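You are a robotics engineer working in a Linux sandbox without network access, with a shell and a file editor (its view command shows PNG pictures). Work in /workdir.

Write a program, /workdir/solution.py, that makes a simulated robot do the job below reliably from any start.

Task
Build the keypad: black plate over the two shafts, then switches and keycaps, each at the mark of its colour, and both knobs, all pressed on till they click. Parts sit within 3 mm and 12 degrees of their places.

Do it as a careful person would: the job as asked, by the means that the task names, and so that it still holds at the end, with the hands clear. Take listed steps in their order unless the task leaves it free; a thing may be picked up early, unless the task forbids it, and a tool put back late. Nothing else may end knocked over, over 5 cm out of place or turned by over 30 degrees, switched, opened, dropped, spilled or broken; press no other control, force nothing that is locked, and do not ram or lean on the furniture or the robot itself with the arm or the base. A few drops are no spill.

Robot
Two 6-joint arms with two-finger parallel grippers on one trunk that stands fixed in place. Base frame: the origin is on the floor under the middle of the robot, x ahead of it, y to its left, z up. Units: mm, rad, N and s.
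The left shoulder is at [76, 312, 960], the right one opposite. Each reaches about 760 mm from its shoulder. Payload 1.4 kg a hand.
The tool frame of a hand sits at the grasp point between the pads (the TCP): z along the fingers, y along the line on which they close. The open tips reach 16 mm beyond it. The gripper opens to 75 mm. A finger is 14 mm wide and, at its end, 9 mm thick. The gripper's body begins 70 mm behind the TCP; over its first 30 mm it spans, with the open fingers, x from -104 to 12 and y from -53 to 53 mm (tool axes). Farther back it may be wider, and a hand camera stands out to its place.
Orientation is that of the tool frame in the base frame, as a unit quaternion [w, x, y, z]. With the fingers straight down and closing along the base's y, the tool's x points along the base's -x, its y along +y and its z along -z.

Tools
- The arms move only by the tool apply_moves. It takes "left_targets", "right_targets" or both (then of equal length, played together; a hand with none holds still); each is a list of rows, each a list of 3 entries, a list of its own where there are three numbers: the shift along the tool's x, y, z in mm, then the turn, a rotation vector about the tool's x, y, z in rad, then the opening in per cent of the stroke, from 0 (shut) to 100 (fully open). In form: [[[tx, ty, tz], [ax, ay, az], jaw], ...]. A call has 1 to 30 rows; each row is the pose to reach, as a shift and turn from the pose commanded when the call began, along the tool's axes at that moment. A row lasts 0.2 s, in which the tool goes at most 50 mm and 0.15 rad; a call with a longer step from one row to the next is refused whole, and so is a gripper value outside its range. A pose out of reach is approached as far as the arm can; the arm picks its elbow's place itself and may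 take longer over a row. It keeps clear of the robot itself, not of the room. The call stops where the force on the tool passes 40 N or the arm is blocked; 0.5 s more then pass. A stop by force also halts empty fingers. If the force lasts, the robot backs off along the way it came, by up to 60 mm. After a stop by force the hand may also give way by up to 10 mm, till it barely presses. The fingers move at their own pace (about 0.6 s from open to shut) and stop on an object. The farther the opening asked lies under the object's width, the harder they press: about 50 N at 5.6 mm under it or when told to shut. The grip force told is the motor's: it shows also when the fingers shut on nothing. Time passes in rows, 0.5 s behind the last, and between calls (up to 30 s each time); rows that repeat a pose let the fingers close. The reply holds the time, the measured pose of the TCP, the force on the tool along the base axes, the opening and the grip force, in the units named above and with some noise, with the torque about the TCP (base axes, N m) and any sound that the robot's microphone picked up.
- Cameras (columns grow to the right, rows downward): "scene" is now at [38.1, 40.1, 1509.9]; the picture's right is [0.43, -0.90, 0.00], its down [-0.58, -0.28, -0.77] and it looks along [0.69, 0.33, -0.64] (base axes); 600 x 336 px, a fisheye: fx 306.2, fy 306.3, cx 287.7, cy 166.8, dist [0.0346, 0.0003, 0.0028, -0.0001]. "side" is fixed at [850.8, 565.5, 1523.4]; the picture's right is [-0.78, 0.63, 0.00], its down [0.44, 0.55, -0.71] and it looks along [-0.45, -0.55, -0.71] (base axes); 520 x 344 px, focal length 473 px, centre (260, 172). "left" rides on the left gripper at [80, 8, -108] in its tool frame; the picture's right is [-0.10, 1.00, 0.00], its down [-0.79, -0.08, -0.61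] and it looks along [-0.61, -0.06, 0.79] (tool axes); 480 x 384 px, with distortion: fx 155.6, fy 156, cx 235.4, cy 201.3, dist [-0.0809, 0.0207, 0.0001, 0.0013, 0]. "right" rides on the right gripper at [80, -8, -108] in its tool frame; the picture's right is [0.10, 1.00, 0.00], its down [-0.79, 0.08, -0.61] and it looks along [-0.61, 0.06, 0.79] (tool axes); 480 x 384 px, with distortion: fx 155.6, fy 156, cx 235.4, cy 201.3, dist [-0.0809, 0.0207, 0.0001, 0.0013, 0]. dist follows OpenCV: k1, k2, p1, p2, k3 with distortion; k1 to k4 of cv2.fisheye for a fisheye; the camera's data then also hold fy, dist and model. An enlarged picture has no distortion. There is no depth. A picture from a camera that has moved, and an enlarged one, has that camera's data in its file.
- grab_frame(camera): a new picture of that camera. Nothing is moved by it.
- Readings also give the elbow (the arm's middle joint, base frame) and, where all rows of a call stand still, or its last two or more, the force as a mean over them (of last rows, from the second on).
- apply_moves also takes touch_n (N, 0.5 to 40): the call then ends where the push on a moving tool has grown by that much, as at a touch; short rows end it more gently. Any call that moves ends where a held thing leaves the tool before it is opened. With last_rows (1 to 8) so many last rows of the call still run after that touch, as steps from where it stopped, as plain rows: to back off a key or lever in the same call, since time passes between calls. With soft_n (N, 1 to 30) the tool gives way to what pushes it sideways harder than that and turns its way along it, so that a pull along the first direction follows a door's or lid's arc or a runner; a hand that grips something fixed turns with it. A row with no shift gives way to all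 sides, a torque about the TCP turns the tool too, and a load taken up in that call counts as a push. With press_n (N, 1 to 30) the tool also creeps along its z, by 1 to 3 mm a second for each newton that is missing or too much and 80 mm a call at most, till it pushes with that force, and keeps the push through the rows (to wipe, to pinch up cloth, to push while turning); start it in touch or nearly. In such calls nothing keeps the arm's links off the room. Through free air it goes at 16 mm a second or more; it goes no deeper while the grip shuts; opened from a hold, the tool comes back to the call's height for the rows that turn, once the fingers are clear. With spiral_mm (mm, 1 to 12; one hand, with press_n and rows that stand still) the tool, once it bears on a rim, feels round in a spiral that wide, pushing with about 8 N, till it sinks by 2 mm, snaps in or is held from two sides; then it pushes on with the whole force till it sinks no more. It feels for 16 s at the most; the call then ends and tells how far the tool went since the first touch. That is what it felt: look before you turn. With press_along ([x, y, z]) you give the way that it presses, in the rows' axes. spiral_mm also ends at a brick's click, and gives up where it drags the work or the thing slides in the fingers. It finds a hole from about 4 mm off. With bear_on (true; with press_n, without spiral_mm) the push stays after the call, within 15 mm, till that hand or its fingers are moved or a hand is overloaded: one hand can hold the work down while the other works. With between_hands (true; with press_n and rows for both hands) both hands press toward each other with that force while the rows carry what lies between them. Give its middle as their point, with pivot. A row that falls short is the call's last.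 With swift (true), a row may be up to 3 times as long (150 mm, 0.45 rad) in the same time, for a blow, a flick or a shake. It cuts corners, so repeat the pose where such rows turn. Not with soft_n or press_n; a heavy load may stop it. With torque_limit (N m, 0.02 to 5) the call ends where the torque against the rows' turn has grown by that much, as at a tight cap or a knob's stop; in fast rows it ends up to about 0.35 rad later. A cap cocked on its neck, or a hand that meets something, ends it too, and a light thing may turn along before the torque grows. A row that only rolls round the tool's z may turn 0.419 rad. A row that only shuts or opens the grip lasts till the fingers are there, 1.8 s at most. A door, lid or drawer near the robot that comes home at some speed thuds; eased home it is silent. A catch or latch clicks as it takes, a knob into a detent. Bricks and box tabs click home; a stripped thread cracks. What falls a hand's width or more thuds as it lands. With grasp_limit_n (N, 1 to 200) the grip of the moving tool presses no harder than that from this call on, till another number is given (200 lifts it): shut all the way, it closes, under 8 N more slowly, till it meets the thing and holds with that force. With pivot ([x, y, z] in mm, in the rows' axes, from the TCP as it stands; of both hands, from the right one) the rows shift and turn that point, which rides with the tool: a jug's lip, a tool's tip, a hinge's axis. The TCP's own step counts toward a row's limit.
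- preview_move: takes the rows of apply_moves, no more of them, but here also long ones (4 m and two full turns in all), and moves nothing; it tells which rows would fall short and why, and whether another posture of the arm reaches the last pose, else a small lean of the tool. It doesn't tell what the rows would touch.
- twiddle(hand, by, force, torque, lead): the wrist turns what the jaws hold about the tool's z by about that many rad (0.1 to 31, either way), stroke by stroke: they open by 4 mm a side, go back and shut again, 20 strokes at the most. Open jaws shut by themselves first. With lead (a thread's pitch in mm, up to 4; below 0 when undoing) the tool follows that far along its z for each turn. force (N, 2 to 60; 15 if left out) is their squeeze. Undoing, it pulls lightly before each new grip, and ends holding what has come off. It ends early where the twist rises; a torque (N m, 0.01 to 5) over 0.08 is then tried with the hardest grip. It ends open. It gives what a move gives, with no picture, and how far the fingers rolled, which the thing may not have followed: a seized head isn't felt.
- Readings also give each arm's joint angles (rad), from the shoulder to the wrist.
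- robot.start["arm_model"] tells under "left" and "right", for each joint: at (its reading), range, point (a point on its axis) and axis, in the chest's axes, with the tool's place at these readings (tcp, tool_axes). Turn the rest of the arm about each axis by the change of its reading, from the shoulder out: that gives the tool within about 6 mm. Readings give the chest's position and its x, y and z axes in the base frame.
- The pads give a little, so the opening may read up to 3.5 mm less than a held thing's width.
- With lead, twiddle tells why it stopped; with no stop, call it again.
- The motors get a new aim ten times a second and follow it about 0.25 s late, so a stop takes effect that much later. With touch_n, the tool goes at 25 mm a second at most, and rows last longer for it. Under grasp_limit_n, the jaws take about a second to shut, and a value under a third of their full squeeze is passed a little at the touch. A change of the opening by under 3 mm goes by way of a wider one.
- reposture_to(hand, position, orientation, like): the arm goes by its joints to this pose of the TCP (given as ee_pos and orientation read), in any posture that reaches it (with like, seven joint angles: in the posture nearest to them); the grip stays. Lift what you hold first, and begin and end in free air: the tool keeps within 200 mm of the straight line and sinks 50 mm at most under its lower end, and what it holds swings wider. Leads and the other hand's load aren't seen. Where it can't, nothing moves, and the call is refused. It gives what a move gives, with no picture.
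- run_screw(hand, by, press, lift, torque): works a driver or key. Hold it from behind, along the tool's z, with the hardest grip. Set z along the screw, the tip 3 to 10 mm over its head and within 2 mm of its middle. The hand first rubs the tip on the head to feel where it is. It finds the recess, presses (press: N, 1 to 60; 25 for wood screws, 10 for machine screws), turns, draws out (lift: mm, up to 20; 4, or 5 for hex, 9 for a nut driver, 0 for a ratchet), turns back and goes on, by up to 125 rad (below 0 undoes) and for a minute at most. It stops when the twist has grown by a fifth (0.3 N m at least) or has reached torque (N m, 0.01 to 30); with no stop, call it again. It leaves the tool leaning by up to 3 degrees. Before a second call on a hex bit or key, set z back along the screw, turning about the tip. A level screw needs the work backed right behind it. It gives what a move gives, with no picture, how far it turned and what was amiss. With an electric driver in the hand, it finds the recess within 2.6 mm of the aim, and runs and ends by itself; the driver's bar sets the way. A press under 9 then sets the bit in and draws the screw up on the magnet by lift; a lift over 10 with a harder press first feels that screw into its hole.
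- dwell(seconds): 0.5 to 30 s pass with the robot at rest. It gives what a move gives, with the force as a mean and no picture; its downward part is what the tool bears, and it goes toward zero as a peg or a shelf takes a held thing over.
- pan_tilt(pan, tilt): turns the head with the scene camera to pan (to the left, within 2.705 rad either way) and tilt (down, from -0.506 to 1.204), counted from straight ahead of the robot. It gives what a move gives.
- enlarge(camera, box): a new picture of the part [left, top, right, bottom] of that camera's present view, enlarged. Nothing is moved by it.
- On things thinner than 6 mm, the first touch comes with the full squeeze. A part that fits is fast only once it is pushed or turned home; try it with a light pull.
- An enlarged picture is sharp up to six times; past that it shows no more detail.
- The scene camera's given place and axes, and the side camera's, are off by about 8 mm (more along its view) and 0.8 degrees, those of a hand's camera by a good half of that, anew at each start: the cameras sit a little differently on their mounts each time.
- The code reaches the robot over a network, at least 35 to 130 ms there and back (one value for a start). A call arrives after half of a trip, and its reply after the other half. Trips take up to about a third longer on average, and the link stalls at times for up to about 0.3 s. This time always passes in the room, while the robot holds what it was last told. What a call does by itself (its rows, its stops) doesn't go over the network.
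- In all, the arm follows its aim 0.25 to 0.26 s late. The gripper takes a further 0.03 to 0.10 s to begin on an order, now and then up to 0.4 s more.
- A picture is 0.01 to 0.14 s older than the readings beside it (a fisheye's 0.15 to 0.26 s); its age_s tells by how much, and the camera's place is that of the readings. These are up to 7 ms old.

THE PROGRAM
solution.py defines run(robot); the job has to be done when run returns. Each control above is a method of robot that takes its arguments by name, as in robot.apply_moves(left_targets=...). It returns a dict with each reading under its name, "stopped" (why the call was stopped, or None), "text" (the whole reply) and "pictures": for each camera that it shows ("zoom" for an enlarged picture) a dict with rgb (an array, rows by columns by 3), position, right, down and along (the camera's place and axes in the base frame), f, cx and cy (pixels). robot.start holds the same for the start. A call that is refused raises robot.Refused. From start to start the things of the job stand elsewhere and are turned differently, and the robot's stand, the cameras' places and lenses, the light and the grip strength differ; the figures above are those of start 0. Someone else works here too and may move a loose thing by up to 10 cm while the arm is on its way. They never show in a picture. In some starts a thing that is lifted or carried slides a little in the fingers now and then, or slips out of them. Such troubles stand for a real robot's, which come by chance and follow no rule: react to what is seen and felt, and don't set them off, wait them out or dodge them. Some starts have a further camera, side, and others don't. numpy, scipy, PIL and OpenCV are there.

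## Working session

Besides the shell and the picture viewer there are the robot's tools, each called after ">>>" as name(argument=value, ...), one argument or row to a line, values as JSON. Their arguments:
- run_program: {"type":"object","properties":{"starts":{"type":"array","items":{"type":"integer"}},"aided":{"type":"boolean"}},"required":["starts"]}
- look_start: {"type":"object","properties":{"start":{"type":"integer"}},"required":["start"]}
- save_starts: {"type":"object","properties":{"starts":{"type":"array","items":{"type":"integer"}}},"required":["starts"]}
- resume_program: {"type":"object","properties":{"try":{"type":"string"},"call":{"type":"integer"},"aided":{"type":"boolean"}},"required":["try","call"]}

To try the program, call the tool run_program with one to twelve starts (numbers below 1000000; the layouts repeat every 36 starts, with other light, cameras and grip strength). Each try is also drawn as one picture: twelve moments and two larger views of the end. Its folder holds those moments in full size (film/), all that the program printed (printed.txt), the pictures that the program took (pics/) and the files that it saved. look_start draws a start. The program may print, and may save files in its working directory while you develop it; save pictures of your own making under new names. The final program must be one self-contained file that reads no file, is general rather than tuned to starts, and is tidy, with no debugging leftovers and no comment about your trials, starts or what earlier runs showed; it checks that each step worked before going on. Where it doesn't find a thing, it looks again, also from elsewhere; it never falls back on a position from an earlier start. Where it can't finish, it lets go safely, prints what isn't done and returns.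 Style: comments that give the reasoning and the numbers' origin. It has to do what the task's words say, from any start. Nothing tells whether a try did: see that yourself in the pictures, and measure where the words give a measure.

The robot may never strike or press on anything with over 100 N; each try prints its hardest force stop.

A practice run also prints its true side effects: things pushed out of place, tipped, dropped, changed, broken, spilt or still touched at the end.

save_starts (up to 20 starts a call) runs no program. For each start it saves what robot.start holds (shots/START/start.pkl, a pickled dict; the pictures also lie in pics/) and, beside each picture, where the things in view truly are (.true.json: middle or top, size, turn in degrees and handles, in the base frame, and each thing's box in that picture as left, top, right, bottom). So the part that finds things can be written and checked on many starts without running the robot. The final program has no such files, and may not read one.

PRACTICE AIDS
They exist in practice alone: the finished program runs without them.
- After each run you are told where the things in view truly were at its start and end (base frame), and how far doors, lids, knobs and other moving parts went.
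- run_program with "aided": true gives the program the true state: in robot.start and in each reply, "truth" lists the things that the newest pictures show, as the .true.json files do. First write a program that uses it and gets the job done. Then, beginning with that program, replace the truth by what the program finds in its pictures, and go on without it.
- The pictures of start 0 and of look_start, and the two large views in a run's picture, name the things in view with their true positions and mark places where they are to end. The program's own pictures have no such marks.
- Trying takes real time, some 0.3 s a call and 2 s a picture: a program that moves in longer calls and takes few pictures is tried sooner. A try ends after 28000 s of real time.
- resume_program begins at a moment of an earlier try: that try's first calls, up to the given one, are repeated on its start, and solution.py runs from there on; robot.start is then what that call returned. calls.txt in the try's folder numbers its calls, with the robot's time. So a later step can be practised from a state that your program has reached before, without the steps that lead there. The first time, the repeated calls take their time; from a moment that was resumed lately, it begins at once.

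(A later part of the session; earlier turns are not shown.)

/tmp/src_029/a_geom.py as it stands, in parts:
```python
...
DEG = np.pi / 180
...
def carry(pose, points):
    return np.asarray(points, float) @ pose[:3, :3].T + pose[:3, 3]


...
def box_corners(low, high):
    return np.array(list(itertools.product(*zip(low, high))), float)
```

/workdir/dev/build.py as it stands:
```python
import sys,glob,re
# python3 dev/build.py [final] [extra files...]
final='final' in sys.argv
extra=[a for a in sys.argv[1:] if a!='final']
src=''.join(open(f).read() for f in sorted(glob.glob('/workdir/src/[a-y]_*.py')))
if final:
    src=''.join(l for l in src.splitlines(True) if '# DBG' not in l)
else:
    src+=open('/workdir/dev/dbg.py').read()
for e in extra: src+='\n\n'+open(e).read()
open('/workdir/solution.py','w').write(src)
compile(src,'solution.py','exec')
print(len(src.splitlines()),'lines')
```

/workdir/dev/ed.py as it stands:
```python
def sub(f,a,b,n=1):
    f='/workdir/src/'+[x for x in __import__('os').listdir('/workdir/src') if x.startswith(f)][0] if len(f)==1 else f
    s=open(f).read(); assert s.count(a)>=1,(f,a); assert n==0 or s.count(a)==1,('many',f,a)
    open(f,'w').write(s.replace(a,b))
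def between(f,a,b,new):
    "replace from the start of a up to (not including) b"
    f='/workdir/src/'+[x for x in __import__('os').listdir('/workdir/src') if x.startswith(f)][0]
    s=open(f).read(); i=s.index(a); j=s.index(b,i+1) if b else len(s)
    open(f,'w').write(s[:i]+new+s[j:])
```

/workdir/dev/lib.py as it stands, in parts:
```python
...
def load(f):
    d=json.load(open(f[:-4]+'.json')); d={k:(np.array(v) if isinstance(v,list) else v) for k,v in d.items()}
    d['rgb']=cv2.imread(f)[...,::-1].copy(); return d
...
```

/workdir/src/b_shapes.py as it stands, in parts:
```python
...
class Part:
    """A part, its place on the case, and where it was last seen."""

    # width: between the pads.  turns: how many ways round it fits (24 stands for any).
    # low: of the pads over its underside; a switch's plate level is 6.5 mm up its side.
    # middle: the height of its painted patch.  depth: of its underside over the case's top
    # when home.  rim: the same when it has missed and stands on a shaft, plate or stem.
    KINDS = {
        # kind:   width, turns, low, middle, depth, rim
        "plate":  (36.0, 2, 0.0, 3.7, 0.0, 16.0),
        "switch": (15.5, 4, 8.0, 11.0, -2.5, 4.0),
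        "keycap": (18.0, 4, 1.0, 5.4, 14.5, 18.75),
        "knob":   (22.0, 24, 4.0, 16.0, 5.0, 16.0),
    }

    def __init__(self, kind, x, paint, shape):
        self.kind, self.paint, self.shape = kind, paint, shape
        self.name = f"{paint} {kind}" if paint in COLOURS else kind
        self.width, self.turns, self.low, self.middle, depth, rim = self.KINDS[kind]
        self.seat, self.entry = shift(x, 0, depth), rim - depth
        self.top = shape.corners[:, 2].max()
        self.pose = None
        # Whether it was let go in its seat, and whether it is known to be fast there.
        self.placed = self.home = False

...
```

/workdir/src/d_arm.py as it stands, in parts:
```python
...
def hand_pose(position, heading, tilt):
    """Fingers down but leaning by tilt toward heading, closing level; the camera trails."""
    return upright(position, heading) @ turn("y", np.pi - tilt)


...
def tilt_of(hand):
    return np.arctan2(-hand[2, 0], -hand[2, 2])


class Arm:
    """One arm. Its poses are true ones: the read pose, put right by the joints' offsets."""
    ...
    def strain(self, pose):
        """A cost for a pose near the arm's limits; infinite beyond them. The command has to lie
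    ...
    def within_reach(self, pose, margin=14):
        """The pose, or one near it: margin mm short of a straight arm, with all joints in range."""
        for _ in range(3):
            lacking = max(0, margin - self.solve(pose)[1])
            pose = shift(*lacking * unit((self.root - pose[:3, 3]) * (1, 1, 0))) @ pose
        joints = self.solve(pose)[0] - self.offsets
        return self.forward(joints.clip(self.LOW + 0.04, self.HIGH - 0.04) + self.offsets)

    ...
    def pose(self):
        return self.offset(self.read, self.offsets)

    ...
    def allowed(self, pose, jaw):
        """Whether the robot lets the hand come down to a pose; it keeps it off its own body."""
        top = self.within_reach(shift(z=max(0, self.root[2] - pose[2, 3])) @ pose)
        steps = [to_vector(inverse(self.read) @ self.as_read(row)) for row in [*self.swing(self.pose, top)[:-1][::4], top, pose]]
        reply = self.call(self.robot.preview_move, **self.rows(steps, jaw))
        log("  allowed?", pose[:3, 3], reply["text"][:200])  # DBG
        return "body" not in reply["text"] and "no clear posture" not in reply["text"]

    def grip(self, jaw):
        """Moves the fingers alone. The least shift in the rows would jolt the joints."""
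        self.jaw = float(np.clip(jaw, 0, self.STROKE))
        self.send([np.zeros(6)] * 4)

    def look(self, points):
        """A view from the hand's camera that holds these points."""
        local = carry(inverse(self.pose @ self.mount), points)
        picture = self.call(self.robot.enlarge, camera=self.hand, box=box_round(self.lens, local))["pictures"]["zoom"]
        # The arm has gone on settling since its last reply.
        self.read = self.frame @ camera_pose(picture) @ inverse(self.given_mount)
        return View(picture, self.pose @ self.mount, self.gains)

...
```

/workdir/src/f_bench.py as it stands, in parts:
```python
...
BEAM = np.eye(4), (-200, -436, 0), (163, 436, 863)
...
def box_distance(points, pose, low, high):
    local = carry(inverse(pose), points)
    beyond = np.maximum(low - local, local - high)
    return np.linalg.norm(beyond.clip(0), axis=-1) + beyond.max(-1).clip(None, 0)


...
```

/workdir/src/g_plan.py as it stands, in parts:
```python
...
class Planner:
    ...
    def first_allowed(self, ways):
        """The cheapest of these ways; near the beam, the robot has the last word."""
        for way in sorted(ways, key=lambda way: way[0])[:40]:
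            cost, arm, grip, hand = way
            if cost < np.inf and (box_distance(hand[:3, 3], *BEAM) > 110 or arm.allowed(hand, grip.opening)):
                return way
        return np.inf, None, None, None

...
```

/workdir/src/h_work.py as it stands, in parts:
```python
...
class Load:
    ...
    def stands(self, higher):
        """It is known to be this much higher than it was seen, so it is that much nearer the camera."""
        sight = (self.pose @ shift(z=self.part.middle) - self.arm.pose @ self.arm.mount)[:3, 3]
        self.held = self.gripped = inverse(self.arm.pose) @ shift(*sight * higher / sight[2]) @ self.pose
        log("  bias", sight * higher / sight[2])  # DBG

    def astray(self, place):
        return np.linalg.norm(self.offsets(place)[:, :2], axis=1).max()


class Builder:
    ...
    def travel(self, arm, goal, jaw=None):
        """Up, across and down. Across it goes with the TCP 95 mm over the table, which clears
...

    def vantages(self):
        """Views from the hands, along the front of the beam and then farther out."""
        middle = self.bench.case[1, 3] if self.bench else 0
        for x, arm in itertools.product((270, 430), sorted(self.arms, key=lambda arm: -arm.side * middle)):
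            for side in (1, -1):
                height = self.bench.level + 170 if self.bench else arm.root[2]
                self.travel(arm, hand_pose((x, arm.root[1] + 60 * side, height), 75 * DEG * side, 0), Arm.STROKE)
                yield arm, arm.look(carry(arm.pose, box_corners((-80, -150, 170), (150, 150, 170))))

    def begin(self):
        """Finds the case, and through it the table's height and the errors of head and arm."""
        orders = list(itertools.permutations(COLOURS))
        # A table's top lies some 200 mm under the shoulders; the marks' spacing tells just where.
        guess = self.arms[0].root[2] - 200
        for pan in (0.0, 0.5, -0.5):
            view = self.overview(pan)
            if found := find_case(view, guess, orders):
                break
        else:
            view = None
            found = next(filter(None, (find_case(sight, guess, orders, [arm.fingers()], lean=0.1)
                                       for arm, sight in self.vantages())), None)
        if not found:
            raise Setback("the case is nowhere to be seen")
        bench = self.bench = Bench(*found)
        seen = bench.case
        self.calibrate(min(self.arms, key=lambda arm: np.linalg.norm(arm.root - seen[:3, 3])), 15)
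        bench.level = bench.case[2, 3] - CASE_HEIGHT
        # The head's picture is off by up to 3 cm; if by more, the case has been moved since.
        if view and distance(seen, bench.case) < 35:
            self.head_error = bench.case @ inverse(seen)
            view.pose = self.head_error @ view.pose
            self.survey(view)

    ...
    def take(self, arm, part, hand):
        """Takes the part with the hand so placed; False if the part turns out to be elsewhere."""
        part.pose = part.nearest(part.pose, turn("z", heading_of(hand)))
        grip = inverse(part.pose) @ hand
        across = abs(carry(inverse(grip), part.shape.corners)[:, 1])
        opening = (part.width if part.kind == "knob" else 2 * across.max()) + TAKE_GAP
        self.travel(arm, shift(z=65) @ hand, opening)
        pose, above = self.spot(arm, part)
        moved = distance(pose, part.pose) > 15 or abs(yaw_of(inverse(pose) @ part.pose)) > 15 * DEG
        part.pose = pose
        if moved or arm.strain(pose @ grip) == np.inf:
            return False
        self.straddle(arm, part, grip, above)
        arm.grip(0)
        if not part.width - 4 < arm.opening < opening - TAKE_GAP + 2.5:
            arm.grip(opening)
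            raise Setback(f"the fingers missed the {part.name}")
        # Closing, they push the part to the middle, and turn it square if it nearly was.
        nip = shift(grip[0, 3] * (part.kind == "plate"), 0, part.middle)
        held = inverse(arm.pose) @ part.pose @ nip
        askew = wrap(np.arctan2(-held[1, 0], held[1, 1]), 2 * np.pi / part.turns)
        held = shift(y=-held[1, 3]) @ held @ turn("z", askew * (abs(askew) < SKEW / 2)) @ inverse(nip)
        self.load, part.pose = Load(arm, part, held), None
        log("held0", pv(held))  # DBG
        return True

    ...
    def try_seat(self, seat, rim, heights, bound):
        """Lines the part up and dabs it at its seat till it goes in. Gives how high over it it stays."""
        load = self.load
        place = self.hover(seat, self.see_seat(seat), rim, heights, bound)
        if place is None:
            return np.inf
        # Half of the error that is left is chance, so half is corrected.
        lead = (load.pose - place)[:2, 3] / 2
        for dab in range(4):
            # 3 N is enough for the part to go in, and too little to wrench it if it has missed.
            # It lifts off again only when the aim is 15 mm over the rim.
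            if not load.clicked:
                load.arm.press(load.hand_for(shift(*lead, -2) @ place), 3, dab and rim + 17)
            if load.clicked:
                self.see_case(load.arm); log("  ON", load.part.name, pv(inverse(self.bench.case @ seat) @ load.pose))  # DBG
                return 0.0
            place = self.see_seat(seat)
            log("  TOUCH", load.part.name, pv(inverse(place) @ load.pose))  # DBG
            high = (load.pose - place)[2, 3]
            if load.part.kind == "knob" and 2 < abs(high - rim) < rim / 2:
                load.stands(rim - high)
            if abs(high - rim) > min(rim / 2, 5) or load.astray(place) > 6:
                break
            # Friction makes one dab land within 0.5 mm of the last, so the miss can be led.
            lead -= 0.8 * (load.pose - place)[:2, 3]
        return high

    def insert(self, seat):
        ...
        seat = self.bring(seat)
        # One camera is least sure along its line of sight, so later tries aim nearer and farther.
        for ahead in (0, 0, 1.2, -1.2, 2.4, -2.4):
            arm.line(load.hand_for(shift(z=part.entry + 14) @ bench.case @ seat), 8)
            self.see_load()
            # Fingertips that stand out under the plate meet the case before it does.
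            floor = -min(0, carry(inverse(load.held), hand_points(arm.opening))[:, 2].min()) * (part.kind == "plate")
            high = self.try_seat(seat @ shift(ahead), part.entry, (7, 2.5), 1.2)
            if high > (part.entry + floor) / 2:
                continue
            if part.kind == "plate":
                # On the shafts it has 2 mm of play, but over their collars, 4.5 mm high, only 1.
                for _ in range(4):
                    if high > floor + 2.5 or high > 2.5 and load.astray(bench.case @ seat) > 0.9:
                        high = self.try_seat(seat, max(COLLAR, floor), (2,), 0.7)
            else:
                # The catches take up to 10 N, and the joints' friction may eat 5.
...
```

```bash
cd /workdir; cat > /tmp/e2.py <<'EOF'
exec(open('dev/ed.py').read())
sub('b','''stands on a shaft, plate or stem.
    KINDS = {
        # kind:   width, turns, low, middle, depth, rim
        "plate":  (36.0, 2, 0.0, 3.7, 0.0, 16.0),
        "switch": (15.5, 4, 8.0, 11.0, -2.5, 4.0),
        "keycap": (18.0, 4, 1.0, 5.4, 14.5, 18.75),
        "knob":   (22.0, 24, 4.0, 16.0, 5.0, 16.0),
''','''stands on a shaft, plate or stem.
    # sunk: so far under the rim, it has surely gone in.
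    KINDS = {
        # kind:   width, turns, low, middle, depth, rim, sunk
        "plate":  (36.0, 2, 0.0, 3.7, 0.0, 16.0, 8.0),
        "switch": (15.5, 4, 8.0, 11.0, -2.5, 4.0, 3.2),
        "keycap": (18.0, 4, 1.0, 5.4, 14.5, 18.75, 2.1),
        "knob":   (22.0, 24, 4.0, 16.0, 5.0, 16.0, 3.0),
''')
sub('b','''self.middle, depth, rim = self''','''self.middle, depth, rim, self.sunk = self''')
sub('h','''            if load.part.kind == "knob" and 2 < abs(high - rim) < rim / 2:
                load.stands(rim - high)
            if abs(high - rim) > min(rim / 2, 5) or load.astray(place) > 6:
                break
''','''            if abs(high - rim) > min(rim / 2, load.part.sunk) or load.astray(place) > 6:
                break
            if load.part.kind == "knob":
                # The shaft under it tells its height, and so its distance, better than its looks.
                load.stands(0.75 * (rim - high))
''')
sub('h','''            if high > (part.entry + floor) / 2:''','''            if high > part.entry - part.sunk + floor / 2:''')
sub('h','''        if moved or arm.strain(pose @ grip) == np.inf:''','''        if moved or arm.strain(pose @ grip) == np.inf or not arm.allowed(pose @ grip, opening):''')
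sub('g','''            if cost < np.inf and (box_distance(hand[:3, 3], *BEAM) > 110 or arm.allowed(hand, grip.opening)):''','''            if cost < np.inf and arm.allowed(hand, grip.opening):''')
sub('d','''it keeps it off its own body."""
''','''it keeps it off its own body."""
        if box_distance(pose[:3, 3], *BEAM) > 110:
            return True
''')
between('h','''    def vantages(self):''','''    def begin(self):''','''    def vantages(self):
        """Views from the hands: back at the foot of the beam, which the head cannot see, and then farther out."""
        middle = self.bench.case[1, 3] if self.bench else 0
        height = self.bench.level + 160 if self.bench else self.arms[0].root[2]
        for x, tilt in ((290, -20), (420, 0)):
            for y in sorted((-500, -300, -100, 100, 300, 500), key=lambda y: (y * middle < 0, abs(y - middle))):
                arm = self.arms[y < 0]
                self.travel(arm, hand_pose((x, y, height), 0, tilt * DEG), Arm.STROKE)
                yield arm, arm.look(carry(arm.pose, box_corners((-80, -150, 170), (150, 150, 170))))

''')
EOF
python3 /tmp/e2.py && python3 dev/build.py && python3 - <<'EOF'
exec(open('/workdir/dev/lib.py').read())
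class Rb: pass
rb=Rb(); rb.start=pickle.load(open('shots/13/start.pkl','rb')); a=Arm(rb,'left')
for x,t in ((290,-20),(420,0),(290,-10),(270,-15)):
  for h in (920,960):
    for y in (100,300,500):
        P=hand_pose((x,y,h),0,t*DEG); Q=a.within_reach(P); print(x,t,h,y,round(a.strain(P),1),Q[:3,3],round(tilt_of(Q)/DEG),(Q@a.mount)[:3,3])
EOF
```

```text
1883 lines
290 -20 920 100 0.3 [290. 100. 920.] -20 [ 252.3   108.49 1048.96]
290 -20 920 300 0.1 [290. 300. 920.] -20 [ 252.3   308.49 1048.96]
290 -20 920 500 0.3 [290. 500. 920.] -20 [ 252.3   508.49 1048.96]
290 -20 960 100 inf [303.86  91.57 952.64] -16 [ 257.96  105.05 1078.49]
290 -20 960 300 inf [295.66 300.   956.78] -18 [ 254.54  308.49 1084.69]
290 -20 960 500 inf [303.88 508.45 952.63] -16 [ 257.95  511.93 1079.14]
420 0 920 100 0.0 [420. 100. 920.] 0 [ 340.47  108.49 1028.29]
420 0 920 300 0.0 [420. 300. 920.] 0 [ 340.47  308.49 1028.29]
420 0 920 500 0.0 [420. 500. 920.] 0 [ 340.47  508.49 1028.29]
420 0 960 100 inf [427.94  96.07 958.71] 2 [ 344.88  106.31 1064.17]
420 0 960 300 0.1 [420. 300. 960.] 0 [ 340.47  308.49 1068.29]
420 0 960 500 inf [428.03 503.98 958.7 ] 2 [ 344.93  510.7  1064.41]
290 -10 920 100 0.0 [290. 100. 920.] -10 [ 230.48  108.49 1040.46]
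290 -10 920 300 0.0 [290. 300. 920.] -10 [ 230.48  308.49 1040.46]
290 -10 920 500 0.0 [290. 500. 920.] -10 [ 230.48  508.49 1040.46]
290 -10 960 100 0.3 [290. 100. 960.] -10 [ 230.48  108.49 1080.46]
290 -10 960 300 0.1 [290. 300. 960.] -10 [ 230.48  308.49 1080.46]
290 -10 960 500 0.3 [290. 500. 960.] -10 [ 230.48  508.49 1080.46]
270 -15 920 100 0.0 [270. 100. 920.] -15 [ 221.2   108.49 1045.19]
270 -15 920 300 0.0 [270. 300. 920.] -15 [ 221.2   308.49 1045.19]
270 -15 920 500 0.0 [270. 500. 920.] -15 [ 221.2   508.49 1045.19]
270 -15 960 100 0.7 [270. 100. 960.] -15 [ 221.2   108.49 1085.19]
270 -15 960 300 0.4 [270. 300. 960.] -15 [ 221.2   308.49 1085.19]
270 -15 960 500 0.7 [270. 500. 960.] -15 [ 221.2   508.49 1085.19]
```

```bash
cd /workdir; python3 - <<'EOF'
exec(open('dev/ed.py').read())
sub('h','''self.bench.level + 160 if self.bench else self.arms[0].root[2]
''','''self.bench.level + 160 if self.bench else self.arms[0].root[2] - 40
''')
EOF
python3 dev/build.py
```

```text
1883 lines
```

>>> run_program(
  starts=[121,118,122,127,131,134,138,109,116,123,124,126],
  aided=true,
)

```text
start 121: the program ran to its end; ended at 2290 s after 1004 calls; force stops 0; side effects: none; picture: runs/031_start121/film.png
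truly, at the start (base frame, mm): keypad case middle [335.0, 414.0, 778.0], turned -82.0 degrees; black switch plate middle [219.0, 406.0, 774.0], turned -87.0 degrees; red key switch middle [222.0, 575.0, 771.0], turned -94.0 degrees; yellow key switch middle [198.0, 628.0, 771.0], turned -19.0 degrees; green key switch middle [156.0, 441.0, 771.0], turned -54.0 degrees; blue key switch middle [209.0, 537.0, 771.0], turned -151.0 degrees; red keycap middle [287.0, 159.0, 765.0], turned 31.0 degrees; yellow keycap middle [284.0, 233.0, 765.0], turned 160.0 degrees; green keycap middle [196.0, 243.0, 765.0], turned -11.0 degrees; blue keycap middle [342.0, 201.0, 765.0], turned 165.0 degrees; silver knob middle [384.0, 260.0, 768.0], turned 25.0 degrees; silver knob middle [245.0, 113.0, 768.0], turned 18.0 degrees; plate rest middle [219.0, 406.0, 766.0], turned -87.0 degrees; folded glasses middle [428.0, 420.0, 781.0], turned -86.0 degrees; power bank middle [515.0, 320.0, 772.0], turned -90.0 degrees; green stylus middle [385.0, -300.0, 830.0], turned -90.0 degrees
truly, at the end (base frame, mm): keypad case middle [334.0, 414.0, 778.0], turned -82.0 degrees; black switch plate middle [340.0, 415.0, 782.0], turned 98.0 degrees; red key switch middle [335.0, 457.0, 788.0], turned -171.0 degrees; yellow key switch middle [339.0, 429.0, 788.0], turned 98.0 degrees; green key switch middle [156.0, 441.0, 771.0], turned -54.0 degrees; blue key switch middle [346.0, 374.0, 788.0], turned 97.0 degrees; red keycap middle [335.0, 457.0, 800.0], turned -172.0 degrees; yellow keycap middle [339.0, 429.0, 800.0], turned 7.0 degrees; green keycap middle [196.0, 243.0, 765.0], turned -11.0 degrees; blue keycap middle [346.0, 374.0, 800.0], turned -83.0 degrees; silver knob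 middle [351.0, 340.0, 793.0], turned 37.0 degrees; silver knob middle [330.0, 490.0, 793.0], turned -158.0 degrees; plate rest middle [219.0, 406.0, 766.0], turned -88.0 degrees; folded glasses middle [428.0, 420.0, 781.0], turned -86.0 degrees; glasses case middle [480.0, 600.0, 780.0], turned -80.0 degrees; green stylus middle [385.0, -300.0, 830.0], turned -90.0 degrees
truly, parts that move: trackpad slides from 0 (shut) to 1 (open) mm: -0 at the start, -0 to -0 on the way, -0 at the end
Setback: the plate is not in its place.
Setback: the plate is not where it was seen.
Setback: the green switch is not where it was seen.
Setback: the fingers do not get round the green switch.
Setback: the green switch is not where it was seen.
Setback: no hand can bring the green switch to its seat.
Setback: the green switch is not where it was seen.
Setback: the green switch is nowhere to be seen.
Setback: the green switch is nowhere to be seen.
Setback: the green switch is nowhere to be seen.
Setback: the green switch is nowhere to be seen.
Setback: the green switch is nowhere to be seen.
Setback: the green switch is nowhere to be seen.
Setback: the green switch is nowhere to be seen.
Not done: green switch, green keycap.

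start 118: the program ran to its end; ended at 1108 s after 537 calls; force stops 0; side effects: none; picture: runs/031_start118/film.png
truly, at the start (base frame, mm): keypad case middle [502.0, -76.0, 778.0], turned 42.0 degrees; black switch plate middle [415.0, 9.0, 774.0], turned -133.0 degrees; red key switch middle [617.0, 5.0, 771.0], turned -45.0 degrees; yellow key switch middle [682.0, 38.0, 771.0], turned -142.0 degrees; green key switch middle [586.0, 93.0, 771.0], turned 87.0 degrees; blue key switch middle [528.0, 160.0, 771.0], turned -119.0 degrees; red keycap middle [329.0, -78.0, 765.0], turned 171.0 degrees; yellow keycap middle [364.0, -193.0, 765.0], turned 4.0 degrees; green keycap middle [307.0, -268.0, 765.0], turned -105.0 degrees; blue keycap middle [299.0, -213.0, 765.0], turned 43.0 degrees; silver knob middle [431.0, -233.0, 768.0], turned 156.0 degrees; silver knob middle [441.0, -287.0, 768.0], turned -48.0 degrees; plate rest middle [415.0, 9.0, 766.0], turned -133.0 degrees; power bank middle [590.0, -279.0, 772.0], turned -135.0 degrees; folded glasses middle [600.0, -147.0, 781.0], turned -131.0 degrees; charging cord middle [535.0, -416.0, 762.0]
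truly, at the end (base frame, mm): keypad case middle [501.0, -76.0, 778.0], turned 42.0 degrees; black switch plate middle [497.0, -71.0, 782.0], turned -138.0 degrees; red key switch middle [466.0, -99.0, 788.0], turned -137.0 degrees; yellow key switch middle [486.0, -80.0, 788.0], turned -137.0 degrees; green key switch middle [507.0, -61.0, 788.0], turned 42.0 degrees; blue key switch middle [528.0, -43.0, 788.0], turned -138.0 degrees; red keycap middle [466.0, -99.0, 800.0], turned 133.0 degrees; yellow keycap middle [486.0, -80.0, 800.0], turned -47.0 degrees; green keycap middle [507.0, -61.0, 800.0], turned -137.0 degrees; blue keycap middle [528.0, -43.0, 800.0], turned 133.0 degrees; silver knob middle [441.0, -122.0, 793.0], turned 132.0 degrees; silver knob middle [553.0, -20.0, 793.0], turned -50.0 degrees; green stylus middle [60.0, -626.0, 830.0], turned -135.0 degrees; round holder middle [60.0, -626.0, 780.0], turned -135.0 degrees; trackpad middle [268.0, -842.0, 768.0], slid to -0.0 (shut 0.0, open 1.0); left ctrl key middle [395.0, -787.0, 771.0], slid to -0.0 (shut 0.0, open 1.0)
truly, parts that move: trackpad slides from 0 (shut) to 1 (open) mm: -0 at the start, -0 to -0 on the way, -0 at the end; left ctrl key slides from 0 (shut) to 1 (open) mm: -0 at the start, -0 to -0 on the way, -0 at the end; fn key slides from 0 (shut) to 1 (open) mm: -0 at the start, -0 to -0 on the way, -0 at the end
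Setback: the left arm does not get across.
Setback: the left arm does not get across.
The keypad is built.

start 122: the program ran to its end; ended at 1436 s after 581 calls; force stops 0; side effects: none; picture: runs/031_start122/film.png
truly, at the start (base frame, mm): keypad case middle [542.0, -72.0, 778.0], turned -134.0 degrees; black switch plate middle [483.0, 11.0, 774.0], turned -116.0 degrees; red key switch middle [602.0, 117.0, 771.0], turned -126.0 degrees; yellow key switch middle [704.0, 115.0, 771.0], turned 88.0 degrees; green key switch middle [561.0, 127.0, 771.0], turned -144.0 degrees; blue key switch middle [590.0, 198.0, 771.0], turned -147.0 degrees; red keycap middle [321.0, -60.0, 765.0], turned 120.0 degrees; yellow keycap middle [407.0, -126.0, 765.0], turned 86.0 degrees; green keycap middle [349.0, -216.0, 765.0], turned -133.0 degrees; blue keycap middle [292.0, -127.0, 765.0], turned -158.0 degrees; silver knob middle [420.0, -210.0, 768.0], turned -56.0 degrees; silver knob middle [278.0, -180.0, 768.0], turned -2.0 degrees; plate rest middle [483.0, 11.0, 766.0], turned -116.0 degrees; folded glasses middle [635.0, -112.0, 781.0], turned -131.0 degrees; power bank middle [626.0, -244.0, 772.0], turned -135.0 degrees; charging cord middle [571.0, -381.0, 762.0]
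truly, at the end (base frame, mm): keypad case middle [542.0, -72.0, 778.0], turned -134.0 degrees; black switch plate middle [547.0, -77.0, 782.0], turned -134.0 degrees; red key switch middle [576.0, -46.0, 788.0], turned -134.0 degrees; yellow key switch middle [557.0, -67.0, 788.0], turned -44.0 degrees; green key switch middle [537.0, -87.0, 788.0], turned 136.0 degrees; blue key switch middle [518.0, -107.0, 788.0], turned -134.0 degrees; red keycap middle [576.0, -46.0, 800.0], turned 47.0 degrees; yellow keycap middle [557.0, -67.0, 800.0], turned 47.0 degrees; green keycap middle [537.0, -87.0, 800.0], turned -43.0 degrees; blue keycap middle [518.0, -107.0, 800.0], turned 137.0 degrees; silver knob middle [494.0, -131.0, 793.0], turned -56.0 degrees; silver knob middle [600.0, -22.0, 793.0], turned -73.0 degrees; green stylus middle [96.0, -590.0, 830.0], turned -135.0 degrees; round holder middle [96.0, -590.0, 780.0], turned -135.0 degrees; trackpad middle [304.0, -806.0, 768.0], slid to -0.0 (shut 0.0, open 1.0); space bar middle [366.0, -828.0, 771.0], slid to -0.0 (shut 0.0, open 1.0)
truly, parts that move: trackpad slides from 0 (shut) to 1 (open) mm: -0 at the start, -0 to -0 on the way, -0 at the end; left alt key slides from 0 (shut) to 1 (open) mm: -0 at the start, -0 to -0 on the way, -0 at the end; space bar slides from 0 (shut) to 1 (open) mm: -0 at the start, -0 to -0 on the way, -0 at the end
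Setback: the fingers missed the yellow switch.
The keypad is built.

start 127: the program did not end by itself; ended at 444 s after 238 calls; force stops 0; side effects: kp switch yellow is still touched; picture: runs/031_start127/film.png
truly, at the start (base frame, mm): keypad case middle [534.0, -37.0, 778.0], turned -129.0 degrees; black switch plate middle [449.0, 36.0, 774.0], turned -129.0 degrees; red key switch middle [610.0, 101.0, 771.0], turned 21.0 degrees; yellow key switch middle [720.0, 73.0, 771.0], turned 74.0 degrees; green key switch middle [539.0, 160.0, 771.0], turned 119.0 degrees; blue key switch middle [572.0, 124.0, 771.0], turned -179.0 degrees; red keycap middle [371.0, -158.0, 765.0], turned -163.0 degrees; yellow keycap middle [414.0, -143.0, 765.0], turned 97.0 degrees; green keycap middle [389.0, -105.0, 765.0], turned -123.0 degrees; blue keycap middle [434.0, -218.0, 765.0], turned 123.0 degrees; silver knob middle [515.0, -200.0, 768.0], turned -58.0 degrees; silver knob middle [347.0, -209.0, 768.0], turned 146.0 degrees; charging cord middle [571.0, -381.0, 762.0]; plate rest middle [449.0, 36.0, 766.0], turned -129.0 degrees; power bank middle [626.0, -244.0, 772.0], turned -135.0 degrees; folded glasses middle [635.0, -112.0, 781.0], turned -131.0 degrees
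truly, at the end (base frame, mm): keypad case middle [534.0, -37.0, 778.0], turned -129.0 degrees; black switch plate middle [539.0, -41.0, 782.0], turned -129.0 degrees; red key switch middle [566.0, -9.0, 788.0], turned -39.0 degrees; yellow key switch middle [636.0, 113.0, 829.0], turned -99.0 degrees; green key switch middle [539.0, 160.0, 771.0], turned 119.0 degrees; blue key switch middle [570.0, 126.0, 771.0], turned -179.0 degrees; red keycap middle [371.0, -158.0, 765.0], turned -163.0 degrees; yellow keycap middle [414.0, -143.0, 765.0], turned 97.0 degrees; green keycap middle [389.0, -105.0, 765.0], turned -123.0 degrees; blue keycap middle [434.0, -218.0, 765.0], turned 123.0 degrees; silver knob middle [515.0, -200.0, 768.0], turned -58.0 degrees; silver knob middle [347.0, -209.0, 768.0], turned 146.0 degrees; plate rest middle [450.0, 35.0, 766.0], turned -129.0 degrees; glasses case middle [799.0, -21.0, 780.0], turned -125.0 degrees; folded glasses middle [635.0, -112.0, 781.0], turned -131.0 degrees; green stylus middle [95.0, -590.0, 830.0], turned -135.0 degrees
truly, parts that move: trackpad slides from 0 (shut) to 1 (open) mm: -0 at the start, -0 to -0 on the way, -0 at the end; left alt key slides from 0 (shut) to 1 (open) mm: -0 at the start, -0 to -0 on the way, -0 at the end
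Setback: the right arm stopped: stopped in row 5 (right hand): the held thing left the tool; the commanded pose is now the measured one.
Setback: the fingers do not get round the yellow switch.
Setback: the left arm stopped: stopped in row 14 (left hand): the held thing left the tool; the commanded pose is now the measured one.
Setback: the yellow switch was lost from sight.
Setback: the yellow switch was lost from sight.

start 131: the program ran to its end; ended at 834 s after 515 calls; force stops 0; side effects: none; picture: runs/031_start131/film.png
truly, at the start (base frame, mm): keypad case middle [485.0, -12.0, 778.0], turned 43.0 degrees; black switch plate middle [431.0, 64.0, 774.0], turned -137.0 degrees; red key switch middle [554.0, -36.0, 771.0], turned -153.0 degrees; yellow key switch middle [707.0, 74.0, 771.0], turned 139.0 degrees; green key switch middle [447.0, 153.0, 771.0], turned 142.0 degrees; blue key switch middle [545.0, 105.0, 771.0], turned 72.0 degrees; red keycap middle [282.0, -26.0, 765.0], turned -118.0 degrees; yellow keycap middle [397.0, -113.0, 765.0], turned -156.0 degrees; green keycap middle [255.0, -84.0, 765.0], turned -92.0 degrees; blue keycap middle [300.0, -129.0, 765.0], turned -169.0 degrees; silver knob middle [481.0, -120.0, 768.0], turned -67.0 degrees; silver knob middle [378.0, -202.0, 768.0], turned 29.0 degrees; plate rest middle [431.0, 64.0, 766.0], turned -137.0 degrees; folded glasses middle [600.0, -76.0, 781.0], turned -131.0 degrees; power bank middle [590.0, -209.0, 772.0], turned -135.0 degrees
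truly, at the end (base frame, mm): keypad case middle [485.0, -11.0, 778.0], turned 44.0 degrees; black switch plate middle [480.0, -6.0, 782.0], turned -136.0 degrees; red key switch middle [450.0, -35.0, 788.0], turned -47.0 degrees; yellow key switch middle [470.0, -16.0, 788.0], turned 134.0 degrees; green key switch middle [490.0, 4.0, 788.0], turned 44.0 degrees; blue key switch middle [510.0, 23.0, 788.0], turned 44.0 degrees; red keycap middle [450.0, -35.0, 800.0], turned 134.0 degrees; yellow keycap middle [470.0, -16.0, 800.0], turned 134.0 degrees; green keycap middle [490.0, 4.0, 800.0], turned -136.0 degrees; blue keycap middle [510.0, 23.0, 800.0], turned 134.0 degrees; silver knob middle [535.0, 46.0, 793.0], turned 7.0 degrees; silver knob middle [425.0, -59.0, 793.0], turned 23.0 degrees; green stylus middle [60.0, -555.0, 830.0], turned -135.0 degrees; round holder middle [60.0, -555.0, 780.0], turned -135.0 degrees; trackpad middle [268.0, -771.0, 768.0], slid to -0.0 (shut 0.0, open 1.0); space bar middle [331.0, -793.0, 771.0], slid to -0.0 (shut 0.0, open 1.0)
truly, parts that move: trackpad slides from 0 (shut) to 1 (open) mm: -0 at the start, -0 to -0 on the way, -0 at the end; space bar slides from 0 (shut) to 1 (open) mm: -0 at the start, -0 to -0 on the way, -0 at the end; left ctrl key slides from 0 (shut) to 1 (open) mm: -0 at the start, -0 to -0 on the way, -0 at the end; fn key slides from 0 (shut) to 1 (open) mm: -0 at the start, -0 to -0 on the way, -0 at the end
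The keypad is built.

start 134: the program ran to its end; ended at 1226 s after 569 calls; force stops 0; side effects: none; picture: runs/031_start134/film.png
truly, at the start (base frame, mm): keypad case middle [515.0, -64.0, 778.0], turned -138.0 degrees; black switch plate middle [420.0, 7.0, 774.0], turned -132.0 degrees; red key switch middle [661.0, 38.0, 771.0], turned -166.0 degrees; yellow key switch middle [635.0, 97.0, 771.0], turned -149.0 degrees; green key switch middle [538.0, 75.0, 771.0], turned -17.0 degrees; blue key switch middle [587.0, 61.0, 771.0], turned -135.0 degrees; red keycap middle [356.0, -166.0, 765.0], turned 29.0 degrees; yellow keycap middle [378.0, -111.0, 765.0], turned 81.0 degrees; green keycap middle [253.0, -171.0, 765.0], turned -130.0 degrees; blue keycap middle [441.0, -224.0, 765.0], turned -149.0 degrees; silver knob middle [489.0, -188.0, 768.0], turned -71.0 degrees; silver knob middle [379.0, -215.0, 768.0], turned 126.0 degrees; plate rest middle [420.0, 7.0, 766.0], turned -132.0 degrees; folded glasses middle [600.0, -147.0, 781.0], turned -131.0 degrees; power bank middle [590.0, -279.0, 772.0], turned -135.0 degrees; charging cord middle [535.0, -416.0, 762.0]
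truly, at the end (base frame, mm): keypad case middle [515.0, -64.0, 778.0], turned -138.0 degrees; black switch plate middle [520.0, -70.0, 782.0], turned -138.0 degrees; red key switch middle [551.0, -42.0, 788.0], turned -138.0 degrees; yellow key switch middle [530.0, -60.0, 788.0], turned -138.0 degrees; green key switch middle [510.0, -79.0, 788.0], turned -48.0 degrees; blue key switch middle [489.0, -98.0, 788.0], turned -138.0 degrees; red keycap middle [551.0, -42.0, 800.0], turned 132.0 degrees; yellow keycap middle [530.0, -60.0, 800.0], turned 42.0 degrees; green keycap middle [510.0, -79.0, 800.0], turned -138.0 degrees; blue keycap middle [489.0, -98.0, 800.0], turned -47.0 degrees; silver knob middle [463.0, -120.0, 793.0], turned -117.0 degrees; silver knob middle [577.0, -19.0, 793.0], turned 130.0 degrees; green stylus middle [60.0, -626.0, 830.0], turned -135.0 degrees; round holder middle [60.0, -626.0, 780.0], turned -135.0 degrees; trackpad middle [268.0, -842.0, 768.0], slid to -0.0 (shut 0.0, open 1.0); left ctrl key middle [395.0, -787.0, 771.0], slid to -0.0 (shut 0.0, open 1.0)
truly, parts that move: trackpad slides from 0 (shut) to 1 (open) mm: -0 at the start, -0 to -0 on the way, -0 at the end; left ctrl key slides from 0 (shut) to 1 (open) mm: -0 at the start, -0 to -0 on the way, -0 at the end
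The keypad is built.

start 138: the program ran to its end; ended at 962 s after 643 calls; force stops 0; side effects: none; picture: runs/031_start138/film.png
truly, at the start (base frame, mm): keypad case middle [419.0, -71.0, 778.0], turned -134.0 degrees; black switch plate middle [375.0, 1.0, 774.0], turned -136.0 degrees; red key switch middle [595.0, 11.0, 771.0], turned 150.0 degrees; yellow key switch middle [649.0, 0.0, 771.0], turned -15.0 degrees; green key switch middle [485.0, 74.0, 771.0], turned -91.0 degrees; blue key switch middle [583.0, 85.0, 771.0], turned 133.0 degrees; red keycap middle [303.0, -211.0, 765.0], turned 40.0 degrees; yellow keycap middle [441.0, -204.0, 765.0], turned -74.0 degrees; green keycap middle [197.0, -127.0, 765.0], turned 88.0 degrees; blue keycap middle [311.0, -156.0, 765.0], turned 12.0 degrees; silver knob middle [372.0, -208.0, 768.0], turned -177.0 degrees; silver knob middle [375.0, -275.0, 768.0], turned 89.0 degrees; plate rest middle [375.0, 1.0, 766.0], turned -136.0 degrees; folded glasses middle [529.0, -147.0, 781.0], turned -131.0 degrees; power bank middle [520.0, -279.0, 772.0], turned -135.0 degrees; charging cord middle [464.0, -416.0, 762.0]
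truly, at the end (base frame, mm): keypad case middle [420.0, -71.0, 778.0], turned -134.0 degrees; black switch plate middle [425.0, -75.0, 782.0], turned -134.0 degrees; red key switch middle [454.0, -45.0, 788.0], turned 135.0 degrees; yellow key switch middle [435.0, -65.0, 788.0], turned -44.0 degrees; green key switch middle [415.0, -85.0, 788.0], turned -44.0 degrees; blue key switch middle [396.0, -106.0, 788.0], turned 136.0 degrees; red keycap middle [454.0, -45.0, 800.0], turned 137.0 degrees; yellow keycap middle [435.0, -65.0, 800.0], turned -133.0 degrees; green keycap middle [415.0, -85.0, 800.0], turned 137.0 degrees; blue keycap middle [396.0, -106.0, 800.0], turned -43.0 degrees; silver knob middle [478.0, -21.0, 793.0], turned 139.0 degrees; silver knob middle [372.0, -130.0, 793.0], turned 45.0 degrees; green stylus middle [-11.0, -626.0, 830.0], turned -135.0 degrees; round holder middle [-11.0, -626.0, 780.0], turned -135.0 degrees; trackpad middle [197.0, -842.0, 768.0], slid to -0.0 (shut 0.0, open 1.0); left ctrl key middle [324.0, -787.0, 771.0], slid to -0.0 (shut 0.0, open 1.0)
truly, parts that move: trackpad slides from 0 (shut) to 1 (open) mm: -0 at the start, -0 to -0 on the way, -0 at the end; left ctrl key slides from 0 (shut) to 1 (open) mm: -0 at the start, -0 to -0 on the way, -0 at the end
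Setback: the blue switch was lost from sight.
The keypad is built.

start 109: the program ran to its end; ended at 1054 s after 503 calls; force stops 0; side effects: none; picture: runs/031_start109/film.png
truly, at the start (base frame, mm): keypad case middle [470.0, -64.0, 778.0], turned -131.0 degrees; black switch plate middle [448.0, 55.0, 774.0], turned -129.0 degrees; red key switch middle [540.0, 65.0, 771.0], turned -162.0 degrees; yellow key switch middle [597.0, 131.0, 771.0], turned -68.0 degrees; green key switch middle [537.0, 175.0, 771.0], turned -45.0 degrees; blue key switch middle [601.0, 69.0, 771.0], turned -141.0 degrees; red keycap middle [315.0, 16.0, 765.0], turned 43.0 degrees; yellow keycap middle [371.0, -148.0, 765.0], turned 127.0 degrees; green keycap middle [345.0, -15.0, 765.0], turned -4.0 degrees; blue keycap middle [264.0, -163.0, 765.0], turned 39.0 degrees; silver knob middle [400.0, -196.0, 768.0], turned 61.0 degrees; silver knob middle [383.0, -265.0, 768.0], turned -55.0 degrees; plate rest middle [448.0, 55.0, 766.0], turned -129.0 degrees; green stylus middle [60.0, -555.0, 830.0], turned -135.0 degrees; round holder middle [60.0, -555.0, 780.0], turned -135.0 degrees; left ctrl key middle [395.0, -716.0, 771.0], slid to -0.0 (shut 0.0, open 1.0)
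truly, at the end (base frame, mm): keypad case middle [470.0, -64.0, 778.0], turned -131.0 degrees; black switch plate middle [475.0, -69.0, 782.0], turned -131.0 degrees; red key switch middle [503.0, -37.0, 788.0], turned 139.0 degrees; yellow key switch middle [484.0, -59.0, 788.0], turned -131.0 degrees; green key switch middle [466.0, -80.0, 788.0], turned -130.0 degrees; blue key switch middle [447.0, -101.0, 788.0], turned -131.0 degrees; red keycap middle [503.0, -37.0, 800.0], turned -41.0 degrees; yellow keycap middle [484.0, -59.0, 800.0], turned 49.0 degrees; green keycap middle [466.0, -80.0, 800.0], turned -42.0 degrees; blue keycap middle [447.0, -101.0, 800.0], turned -41.0 degrees; silver knob middle [425.0, -126.0, 793.0], turned 9.0 degrees; silver knob middle [525.0, -12.0, 793.0], turned -132.0 degrees; green stylus middle [60.0, -555.0, 830.0], turned -135.0 degrees; round holder middle [60.0, -555.0, 780.0], turned -135.0 degrees; trackpad middle [268.0, -771.0, 768.0], slid to -0.0 (shut 0.0, open 1.0); space bar middle [331.0, -793.0, 771.0], slid to -0.0 (shut 0.0, open 1.0)
truly, parts that move: left ctrl key slides from 0 (shut) to 1 (open) mm: -0 at the start, -0 to -0 on the way, -0 at the end; trackpad slides from 0 (shut) to 1 (open) mm: -0 at the start, -0 to -0 on the way, -0 at the end; space bar slides from 0 (shut) to 1 (open) mm: -0 at the start, -0 to -0 on the way, -0 at the end
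The keypad is built.

start 116: the program ran to its end; ended at 1405 s after 609 calls; force stops 0; side effects: none; picture: runs/031_start116/film.png
truly, at the start (base frame, mm): keypad case middle [453.0, -76.0, 778.0], turned -137.0 degrees; black switch plate middle [400.0, -11.0, 774.0], turned -142.0 degrees; red key switch middle [519.0, 45.0, 771.0], turned 58.0 degrees; yellow key switch middle [542.0, 193.0, 771.0], turned -121.0 degrees; green key switch middle [593.0, 138.0, 771.0], turned -163.0 degrees; blue key switch middle [459.0, 145.0, 771.0], turned 87.0 degrees; red keycap middle [272.0, -111.0, 765.0], turned 49.0 degrees; yellow keycap middle [314.0, -104.0, 765.0], turned -53.0 degrees; green keycap middle [210.0, -125.0, 765.0], turned -103.0 degrees; blue keycap middle [307.0, -233.0, 765.0], turned -173.0 degrees; silver knob middle [451.0, -208.0, 768.0], turned 101.0 degrees; silver knob middle [360.0, -200.0, 768.0], turned -144.0 degrees; plate rest middle [400.0, -11.0, 766.0], turned -142.0 degrees; folded glasses middle [564.0, -112.0, 781.0], turned -131.0 degrees; power bank middle [555.0, -244.0, 772.0], turned -135.0 degrees; charging cord middle [500.0, -381.0, 762.0]
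truly, at the end (base frame, mm): keypad case middle [453.0, -75.0, 778.0], turned -137.0 degrees; black switch plate middle [458.0, -80.0, 782.0], turned -137.0 degrees; red key switch middle [489.0, -52.0, 788.0], turned 43.0 degrees; yellow key switch middle [468.0, -71.0, 788.0], turned 133.0 degrees; green key switch middle [448.0, -90.0, 788.0], turned 133.0 degrees; blue key switch middle [427.0, -109.0, 788.0], turned 133.0 degrees; red keycap middle [489.0, -52.0, 800.0], turned -47.0 degrees; yellow keycap middle [468.0, -71.0, 800.0], turned -137.0 degrees; green keycap middle [448.0, -90.0, 800.0], turned 134.0 degrees; blue keycap middle [427.0, -109.0, 800.0], turned 133.0 degrees; silver knob middle [402.0, -132.0, 793.0], turned 10.0 degrees; silver knob middle [514.0, -29.0, 793.0], turned 170.0 degrees; green stylus middle [25.0, -590.0, 830.0], turned -135.0 degrees; round holder middle [25.0, -590.0, 780.0], turned -135.0 degrees; trackpad middle [233.0, -806.0, 768.0], slid to -0.0 (shut 0.0, open 1.0); left ctrl key middle [360.0, -751.0, 771.0], slid to -0.0 (shut 0.0, open 1.0)
truly, parts that move: trackpad slides from 0 (shut) to 1 (open) mm: -0 at the start, -0 to -0 on the way, -0 at the end; left alt key slides from 0 (shut) to 1 (open) mm: -0 at the start, -0 to -0 on the way, -0 at the end; fn key slides from 0 (shut) to 1 (open) mm: -0 at the start, -0 to -0 on the way, -0 at the end; left ctrl key slides from 0 (shut) to 1 (open) mm: -0 at the start, -0 to -0 on the way, -0 at the end
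Setback: the red switch was lost from sight.
The keypad is built.

start 123: the program ran to its end; ended at 1029 s after 527 calls; force stops 0; side effects: none; picture: runs/031_start123/film.png
truly, at the start (base frame, mm): keypad case middle [429.0, -182.0, 778.0], turned -137.0 degrees; black switch plate middle [366.0, -105.0, 774.0], turned -143.0 degrees; red key switch middle [511.0, -69.0, 771.0], turned -178.0 degrees; yellow key switch middle [453.0, -19.0, 771.0], turned 53.0 degrees; green key switch middle [363.0, 6.0, 771.0], turned -176.0 degrees; blue key switch middle [510.0, 96.0, 771.0], turned -113.0 degrees; red keycap middle [268.0, -259.0, 765.0], turned -163.0 degrees; yellow keycap middle [272.0, -102.0, 765.0], turned -99.0 degrees; green keycap middle [230.0, -180.0, 765.0], turned 168.0 degrees; blue keycap middle [239.0, -406.0, 765.0], turned 83.0 degrees; silver knob middle [323.0, -274.0, 768.0], turned 119.0 degrees; silver knob middle [368.0, -406.0, 768.0], turned 66.0 degrees; charging cord middle [464.0, -487.0, 762.0]; power bank middle [520.0, -350.0, 772.0], turned -135.0 degrees; folded glasses middle [529.0, -218.0, 781.0], turned -131.0 degrees; plate rest middle [366.0, -105.0, 766.0], turned -143.0 degrees
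truly, at the end (base frame, mm): keypad case middle [429.0, -181.0, 778.0], turned -137.0 degrees; black switch plate middle [434.0, -187.0, 782.0], turned -137.0 degrees; red key switch middle [465.0, -158.0, 788.0], turned -137.0 degrees; yellow key switch middle [444.0, -177.0, 788.0], turned 133.0 degrees; green key switch middle [424.0, -196.0, 788.0], turned -137.0 degrees; blue key switch middle [403.0, -215.0, 788.0], turned -137.0 degrees; red keycap middle [465.0, -158.0, 800.0], turned 132.0 degrees; yellow keycap middle [444.0, -177.0, 800.0], turned -138.0 degrees; green keycap middle [424.0, -196.0, 800.0], turned 133.0 degrees; blue keycap middle [403.0, -215.0, 800.0], turned -138.0 degrees; silver knob middle [490.0, -135.0, 793.0], turned 72.0 degrees; silver knob middle [378.0, -238.0, 793.0], turned 138.0 degrees; green stylus middle [-11.0, -696.0, 830.0], turned -135.0 degrees; round holder middle [-11.0, -697.0, 780.0], turned -135.0 degrees; left ctrl key middle [324.0, -858.0, 771.0], slid to -0.0 (shut 0.0, open 1.0); trackpad middle [197.0, -913.0, 768.0], slid to -0.0 (shut 0.0, open 1.0)
truly, parts that move: trackpad slides from 0 (shut) to 1 (open) mm: -0 at the start, -0 to -0 on the way, -0 at the end; left ctrl key slides from 0 (shut) to 1 (open) mm: -0 at the start, -0 to -0 on the way, -0 at the end
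The keypad is built.

start 124: the program ran to its end; ended at 1164 s after 560 calls; force stops 0; side effects: none; picture: runs/031_start124/film.png
truly, at the start (base frame, mm): keypad case middle [496.0, -114.0, 778.0], turned -133.0 degrees; black switch plate middle [375.0, -2.0, 774.0], turned -136.0 degrees; red key switch middle [476.0, -15.0, 771.0], turned -94.0 degrees; yellow key switch middle [634.0, -4.0, 771.0], turned 66.0 degrees; green key switch middle [561.0, 40.0, 771.0], turned -81.0 degrees; blue key switch middle [511.0, 14.0, 771.0], turned 55.0 degrees; red keycap middle [338.0, -119.0, 765.0], turned -172.0 degrees; yellow keycap middle [365.0, -172.0, 765.0], turned -11.0 degrees; green keycap middle [311.0, -256.0, 765.0], turned 37.0 degrees; blue keycap middle [321.0, -341.0, 765.0], turned 176.0 degrees; silver knob middle [474.0, -242.0, 768.0], turned -149.0 degrees; silver knob middle [386.0, -244.0, 768.0], turned 5.0 degrees; power bank middle [555.0, -315.0, 772.0], turned -135.0 degrees; folded glasses middle [564.0, -182.0, 781.0], turned -131.0 degrees; plate rest middle [375.0, -2.0, 766.0], turned -136.0 degrees; charging cord middle [500.0, -451.0, 762.0]
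truly, at the end (base frame, mm): keypad case middle [496.0, -114.0, 778.0], turned -134.0 degrees; black switch plate middle [501.0, -118.0, 782.0], turned -134.0 degrees; red key switch middle [530.0, -88.0, 788.0], turned -43.0 degrees; yellow key switch middle [511.0, -108.0, 788.0], turned 47.0 degrees; green key switch middle [491.0, -129.0, 788.0], turned -43.0 degrees; blue key switch middle [472.0, -149.0, 788.0], turned 47.0 degrees; red keycap middle [530.0, -88.0, 800.0], turned 137.0 degrees; yellow keycap middle [511.0, -108.0, 800.0], turned -43.0 degrees; green keycap middle [491.0, -129.0, 800.0], turned 137.0 degrees; blue keycap middle [472.0, -149.0, 800.0], turned 137.0 degrees; silver knob middle [449.0, -174.0, 793.0], turned 123.0 degrees; silver knob middle [553.0, -63.0, 793.0], turned 7.0 degrees; green stylus middle [25.0, -661.0, 830.0], turned -135.0 degrees; round holder middle [25.0, -661.0, 780.0], turned -135.0 degrees; trackpad middle [233.0, -877.0, 768.0], slid to -0.0 (shut 0.0, open 1.0); left ctrl key middle [360.0, -822.0, 771.0], slid to -0.0 (shut 0.0, open 1.0)
truly, parts that move: trackpad slides from 0 (shut) to 1 (open) mm: -0 at the start, -0 to -0 on the way, -0 at the end; left shift key slides from 0 (shut) to 1 (open) mm: -0 at the start, -0 to -0 on the way, -0 at the end; left ctrl key slides from 0 (shut) to 1 (open) mm: -0 at the start, -0 to -0 on the way, -0 at the end
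Setback: the fingers do not get round the green switch.
Setback: the green switch was lost from sight.
The keypad is built.

start 126: the program ran to its end; ended at 1101 s after 538 calls; force stops 0; side effects: none; picture: runs/031_start126/film.png
truly, at the start (base frame, mm): keypad case middle [491.0, -125.0, 778.0], turned -135.0 degrees; black switch plate middle [421.0, -91.0, 774.0], turned -136.0 degrees; red key switch middle [639.0, -37.0, 771.0], turned 53.0 degrees; yellow key switch middle [496.0, 47.0, 771.0], turned 69.0 degrees; green key switch middle [451.0, 18.0, 771.0], turned -68.0 degrees; blue key switch middle [545.0, 65.0, 771.0], turned -28.0 degrees; red keycap middle [356.0, -268.0, 765.0], turned -173.0 degrees; yellow keycap middle [399.0, -302.0, 765.0], turned -164.0 degrees; green keycap middle [303.0, -317.0, 765.0], turned 35.0 degrees; blue keycap middle [302.0, -150.0, 765.0], turned 180.0 degrees; silver knob middle [478.0, -315.0, 768.0], turned 27.0 degrees; silver knob middle [337.0, -439.0, 768.0], turned 129.0 degrees; plate rest middle [421.0, -91.0, 766.0], turned -136.0 degrees; folded glasses middle [600.0, -218.0, 781.0], turned -131.0 degrees; power bank middle [591.0, -350.0, 772.0], turned -135.0 degrees; charging cord middle [535.0, -487.0, 762.0]
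truly, at the end (base frame, mm): keypad case middle [492.0, -125.0, 778.0], turned -135.0 degrees; black switch plate middle [496.0, -130.0, 782.0], turned -135.0 degrees; red key switch middle [526.0, -100.0, 788.0], turned 45.0 degrees; yellow key switch middle [506.0, -120.0, 788.0], turned 46.0 degrees; green key switch middle [487.0, -140.0, 788.0], turned -134.0 degrees; blue key switch middle [467.0, -160.0, 788.0], turned -46.0 degrees; red keycap middle [526.0, -100.0, 800.0], turned -45.0 degrees; yellow keycap middle [506.0, -120.0, 800.0], turned -45.0 degrees; green keycap middle [487.0, -140.0, 800.0], turned 135.0 degrees; blue keycap middle [467.0, -160.0, 800.0], turned 136.0 degrees; silver knob middle [443.0, -184.0, 793.0], turned -48.0 degrees; silver knob middle [550.0, -76.0, 793.0], turned -89.0 degrees; green stylus middle [60.0, -696.0, 830.0], turned -135.0 degrees; round holder middle [60.0, -696.0, 780.0], turned -135.0 degrees; trackpad middle [268.0, -913.0, 768.0], slid to -0.0 (shut 0.0, open 1.0)
truly, parts that move: trackpad slides from 0 (shut) to 1 (open) mm: -0 at the start, -0 to -0 on the way, -0 at the end
Setback: the fingers do not get round the red switch.
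The keypad is built.
```

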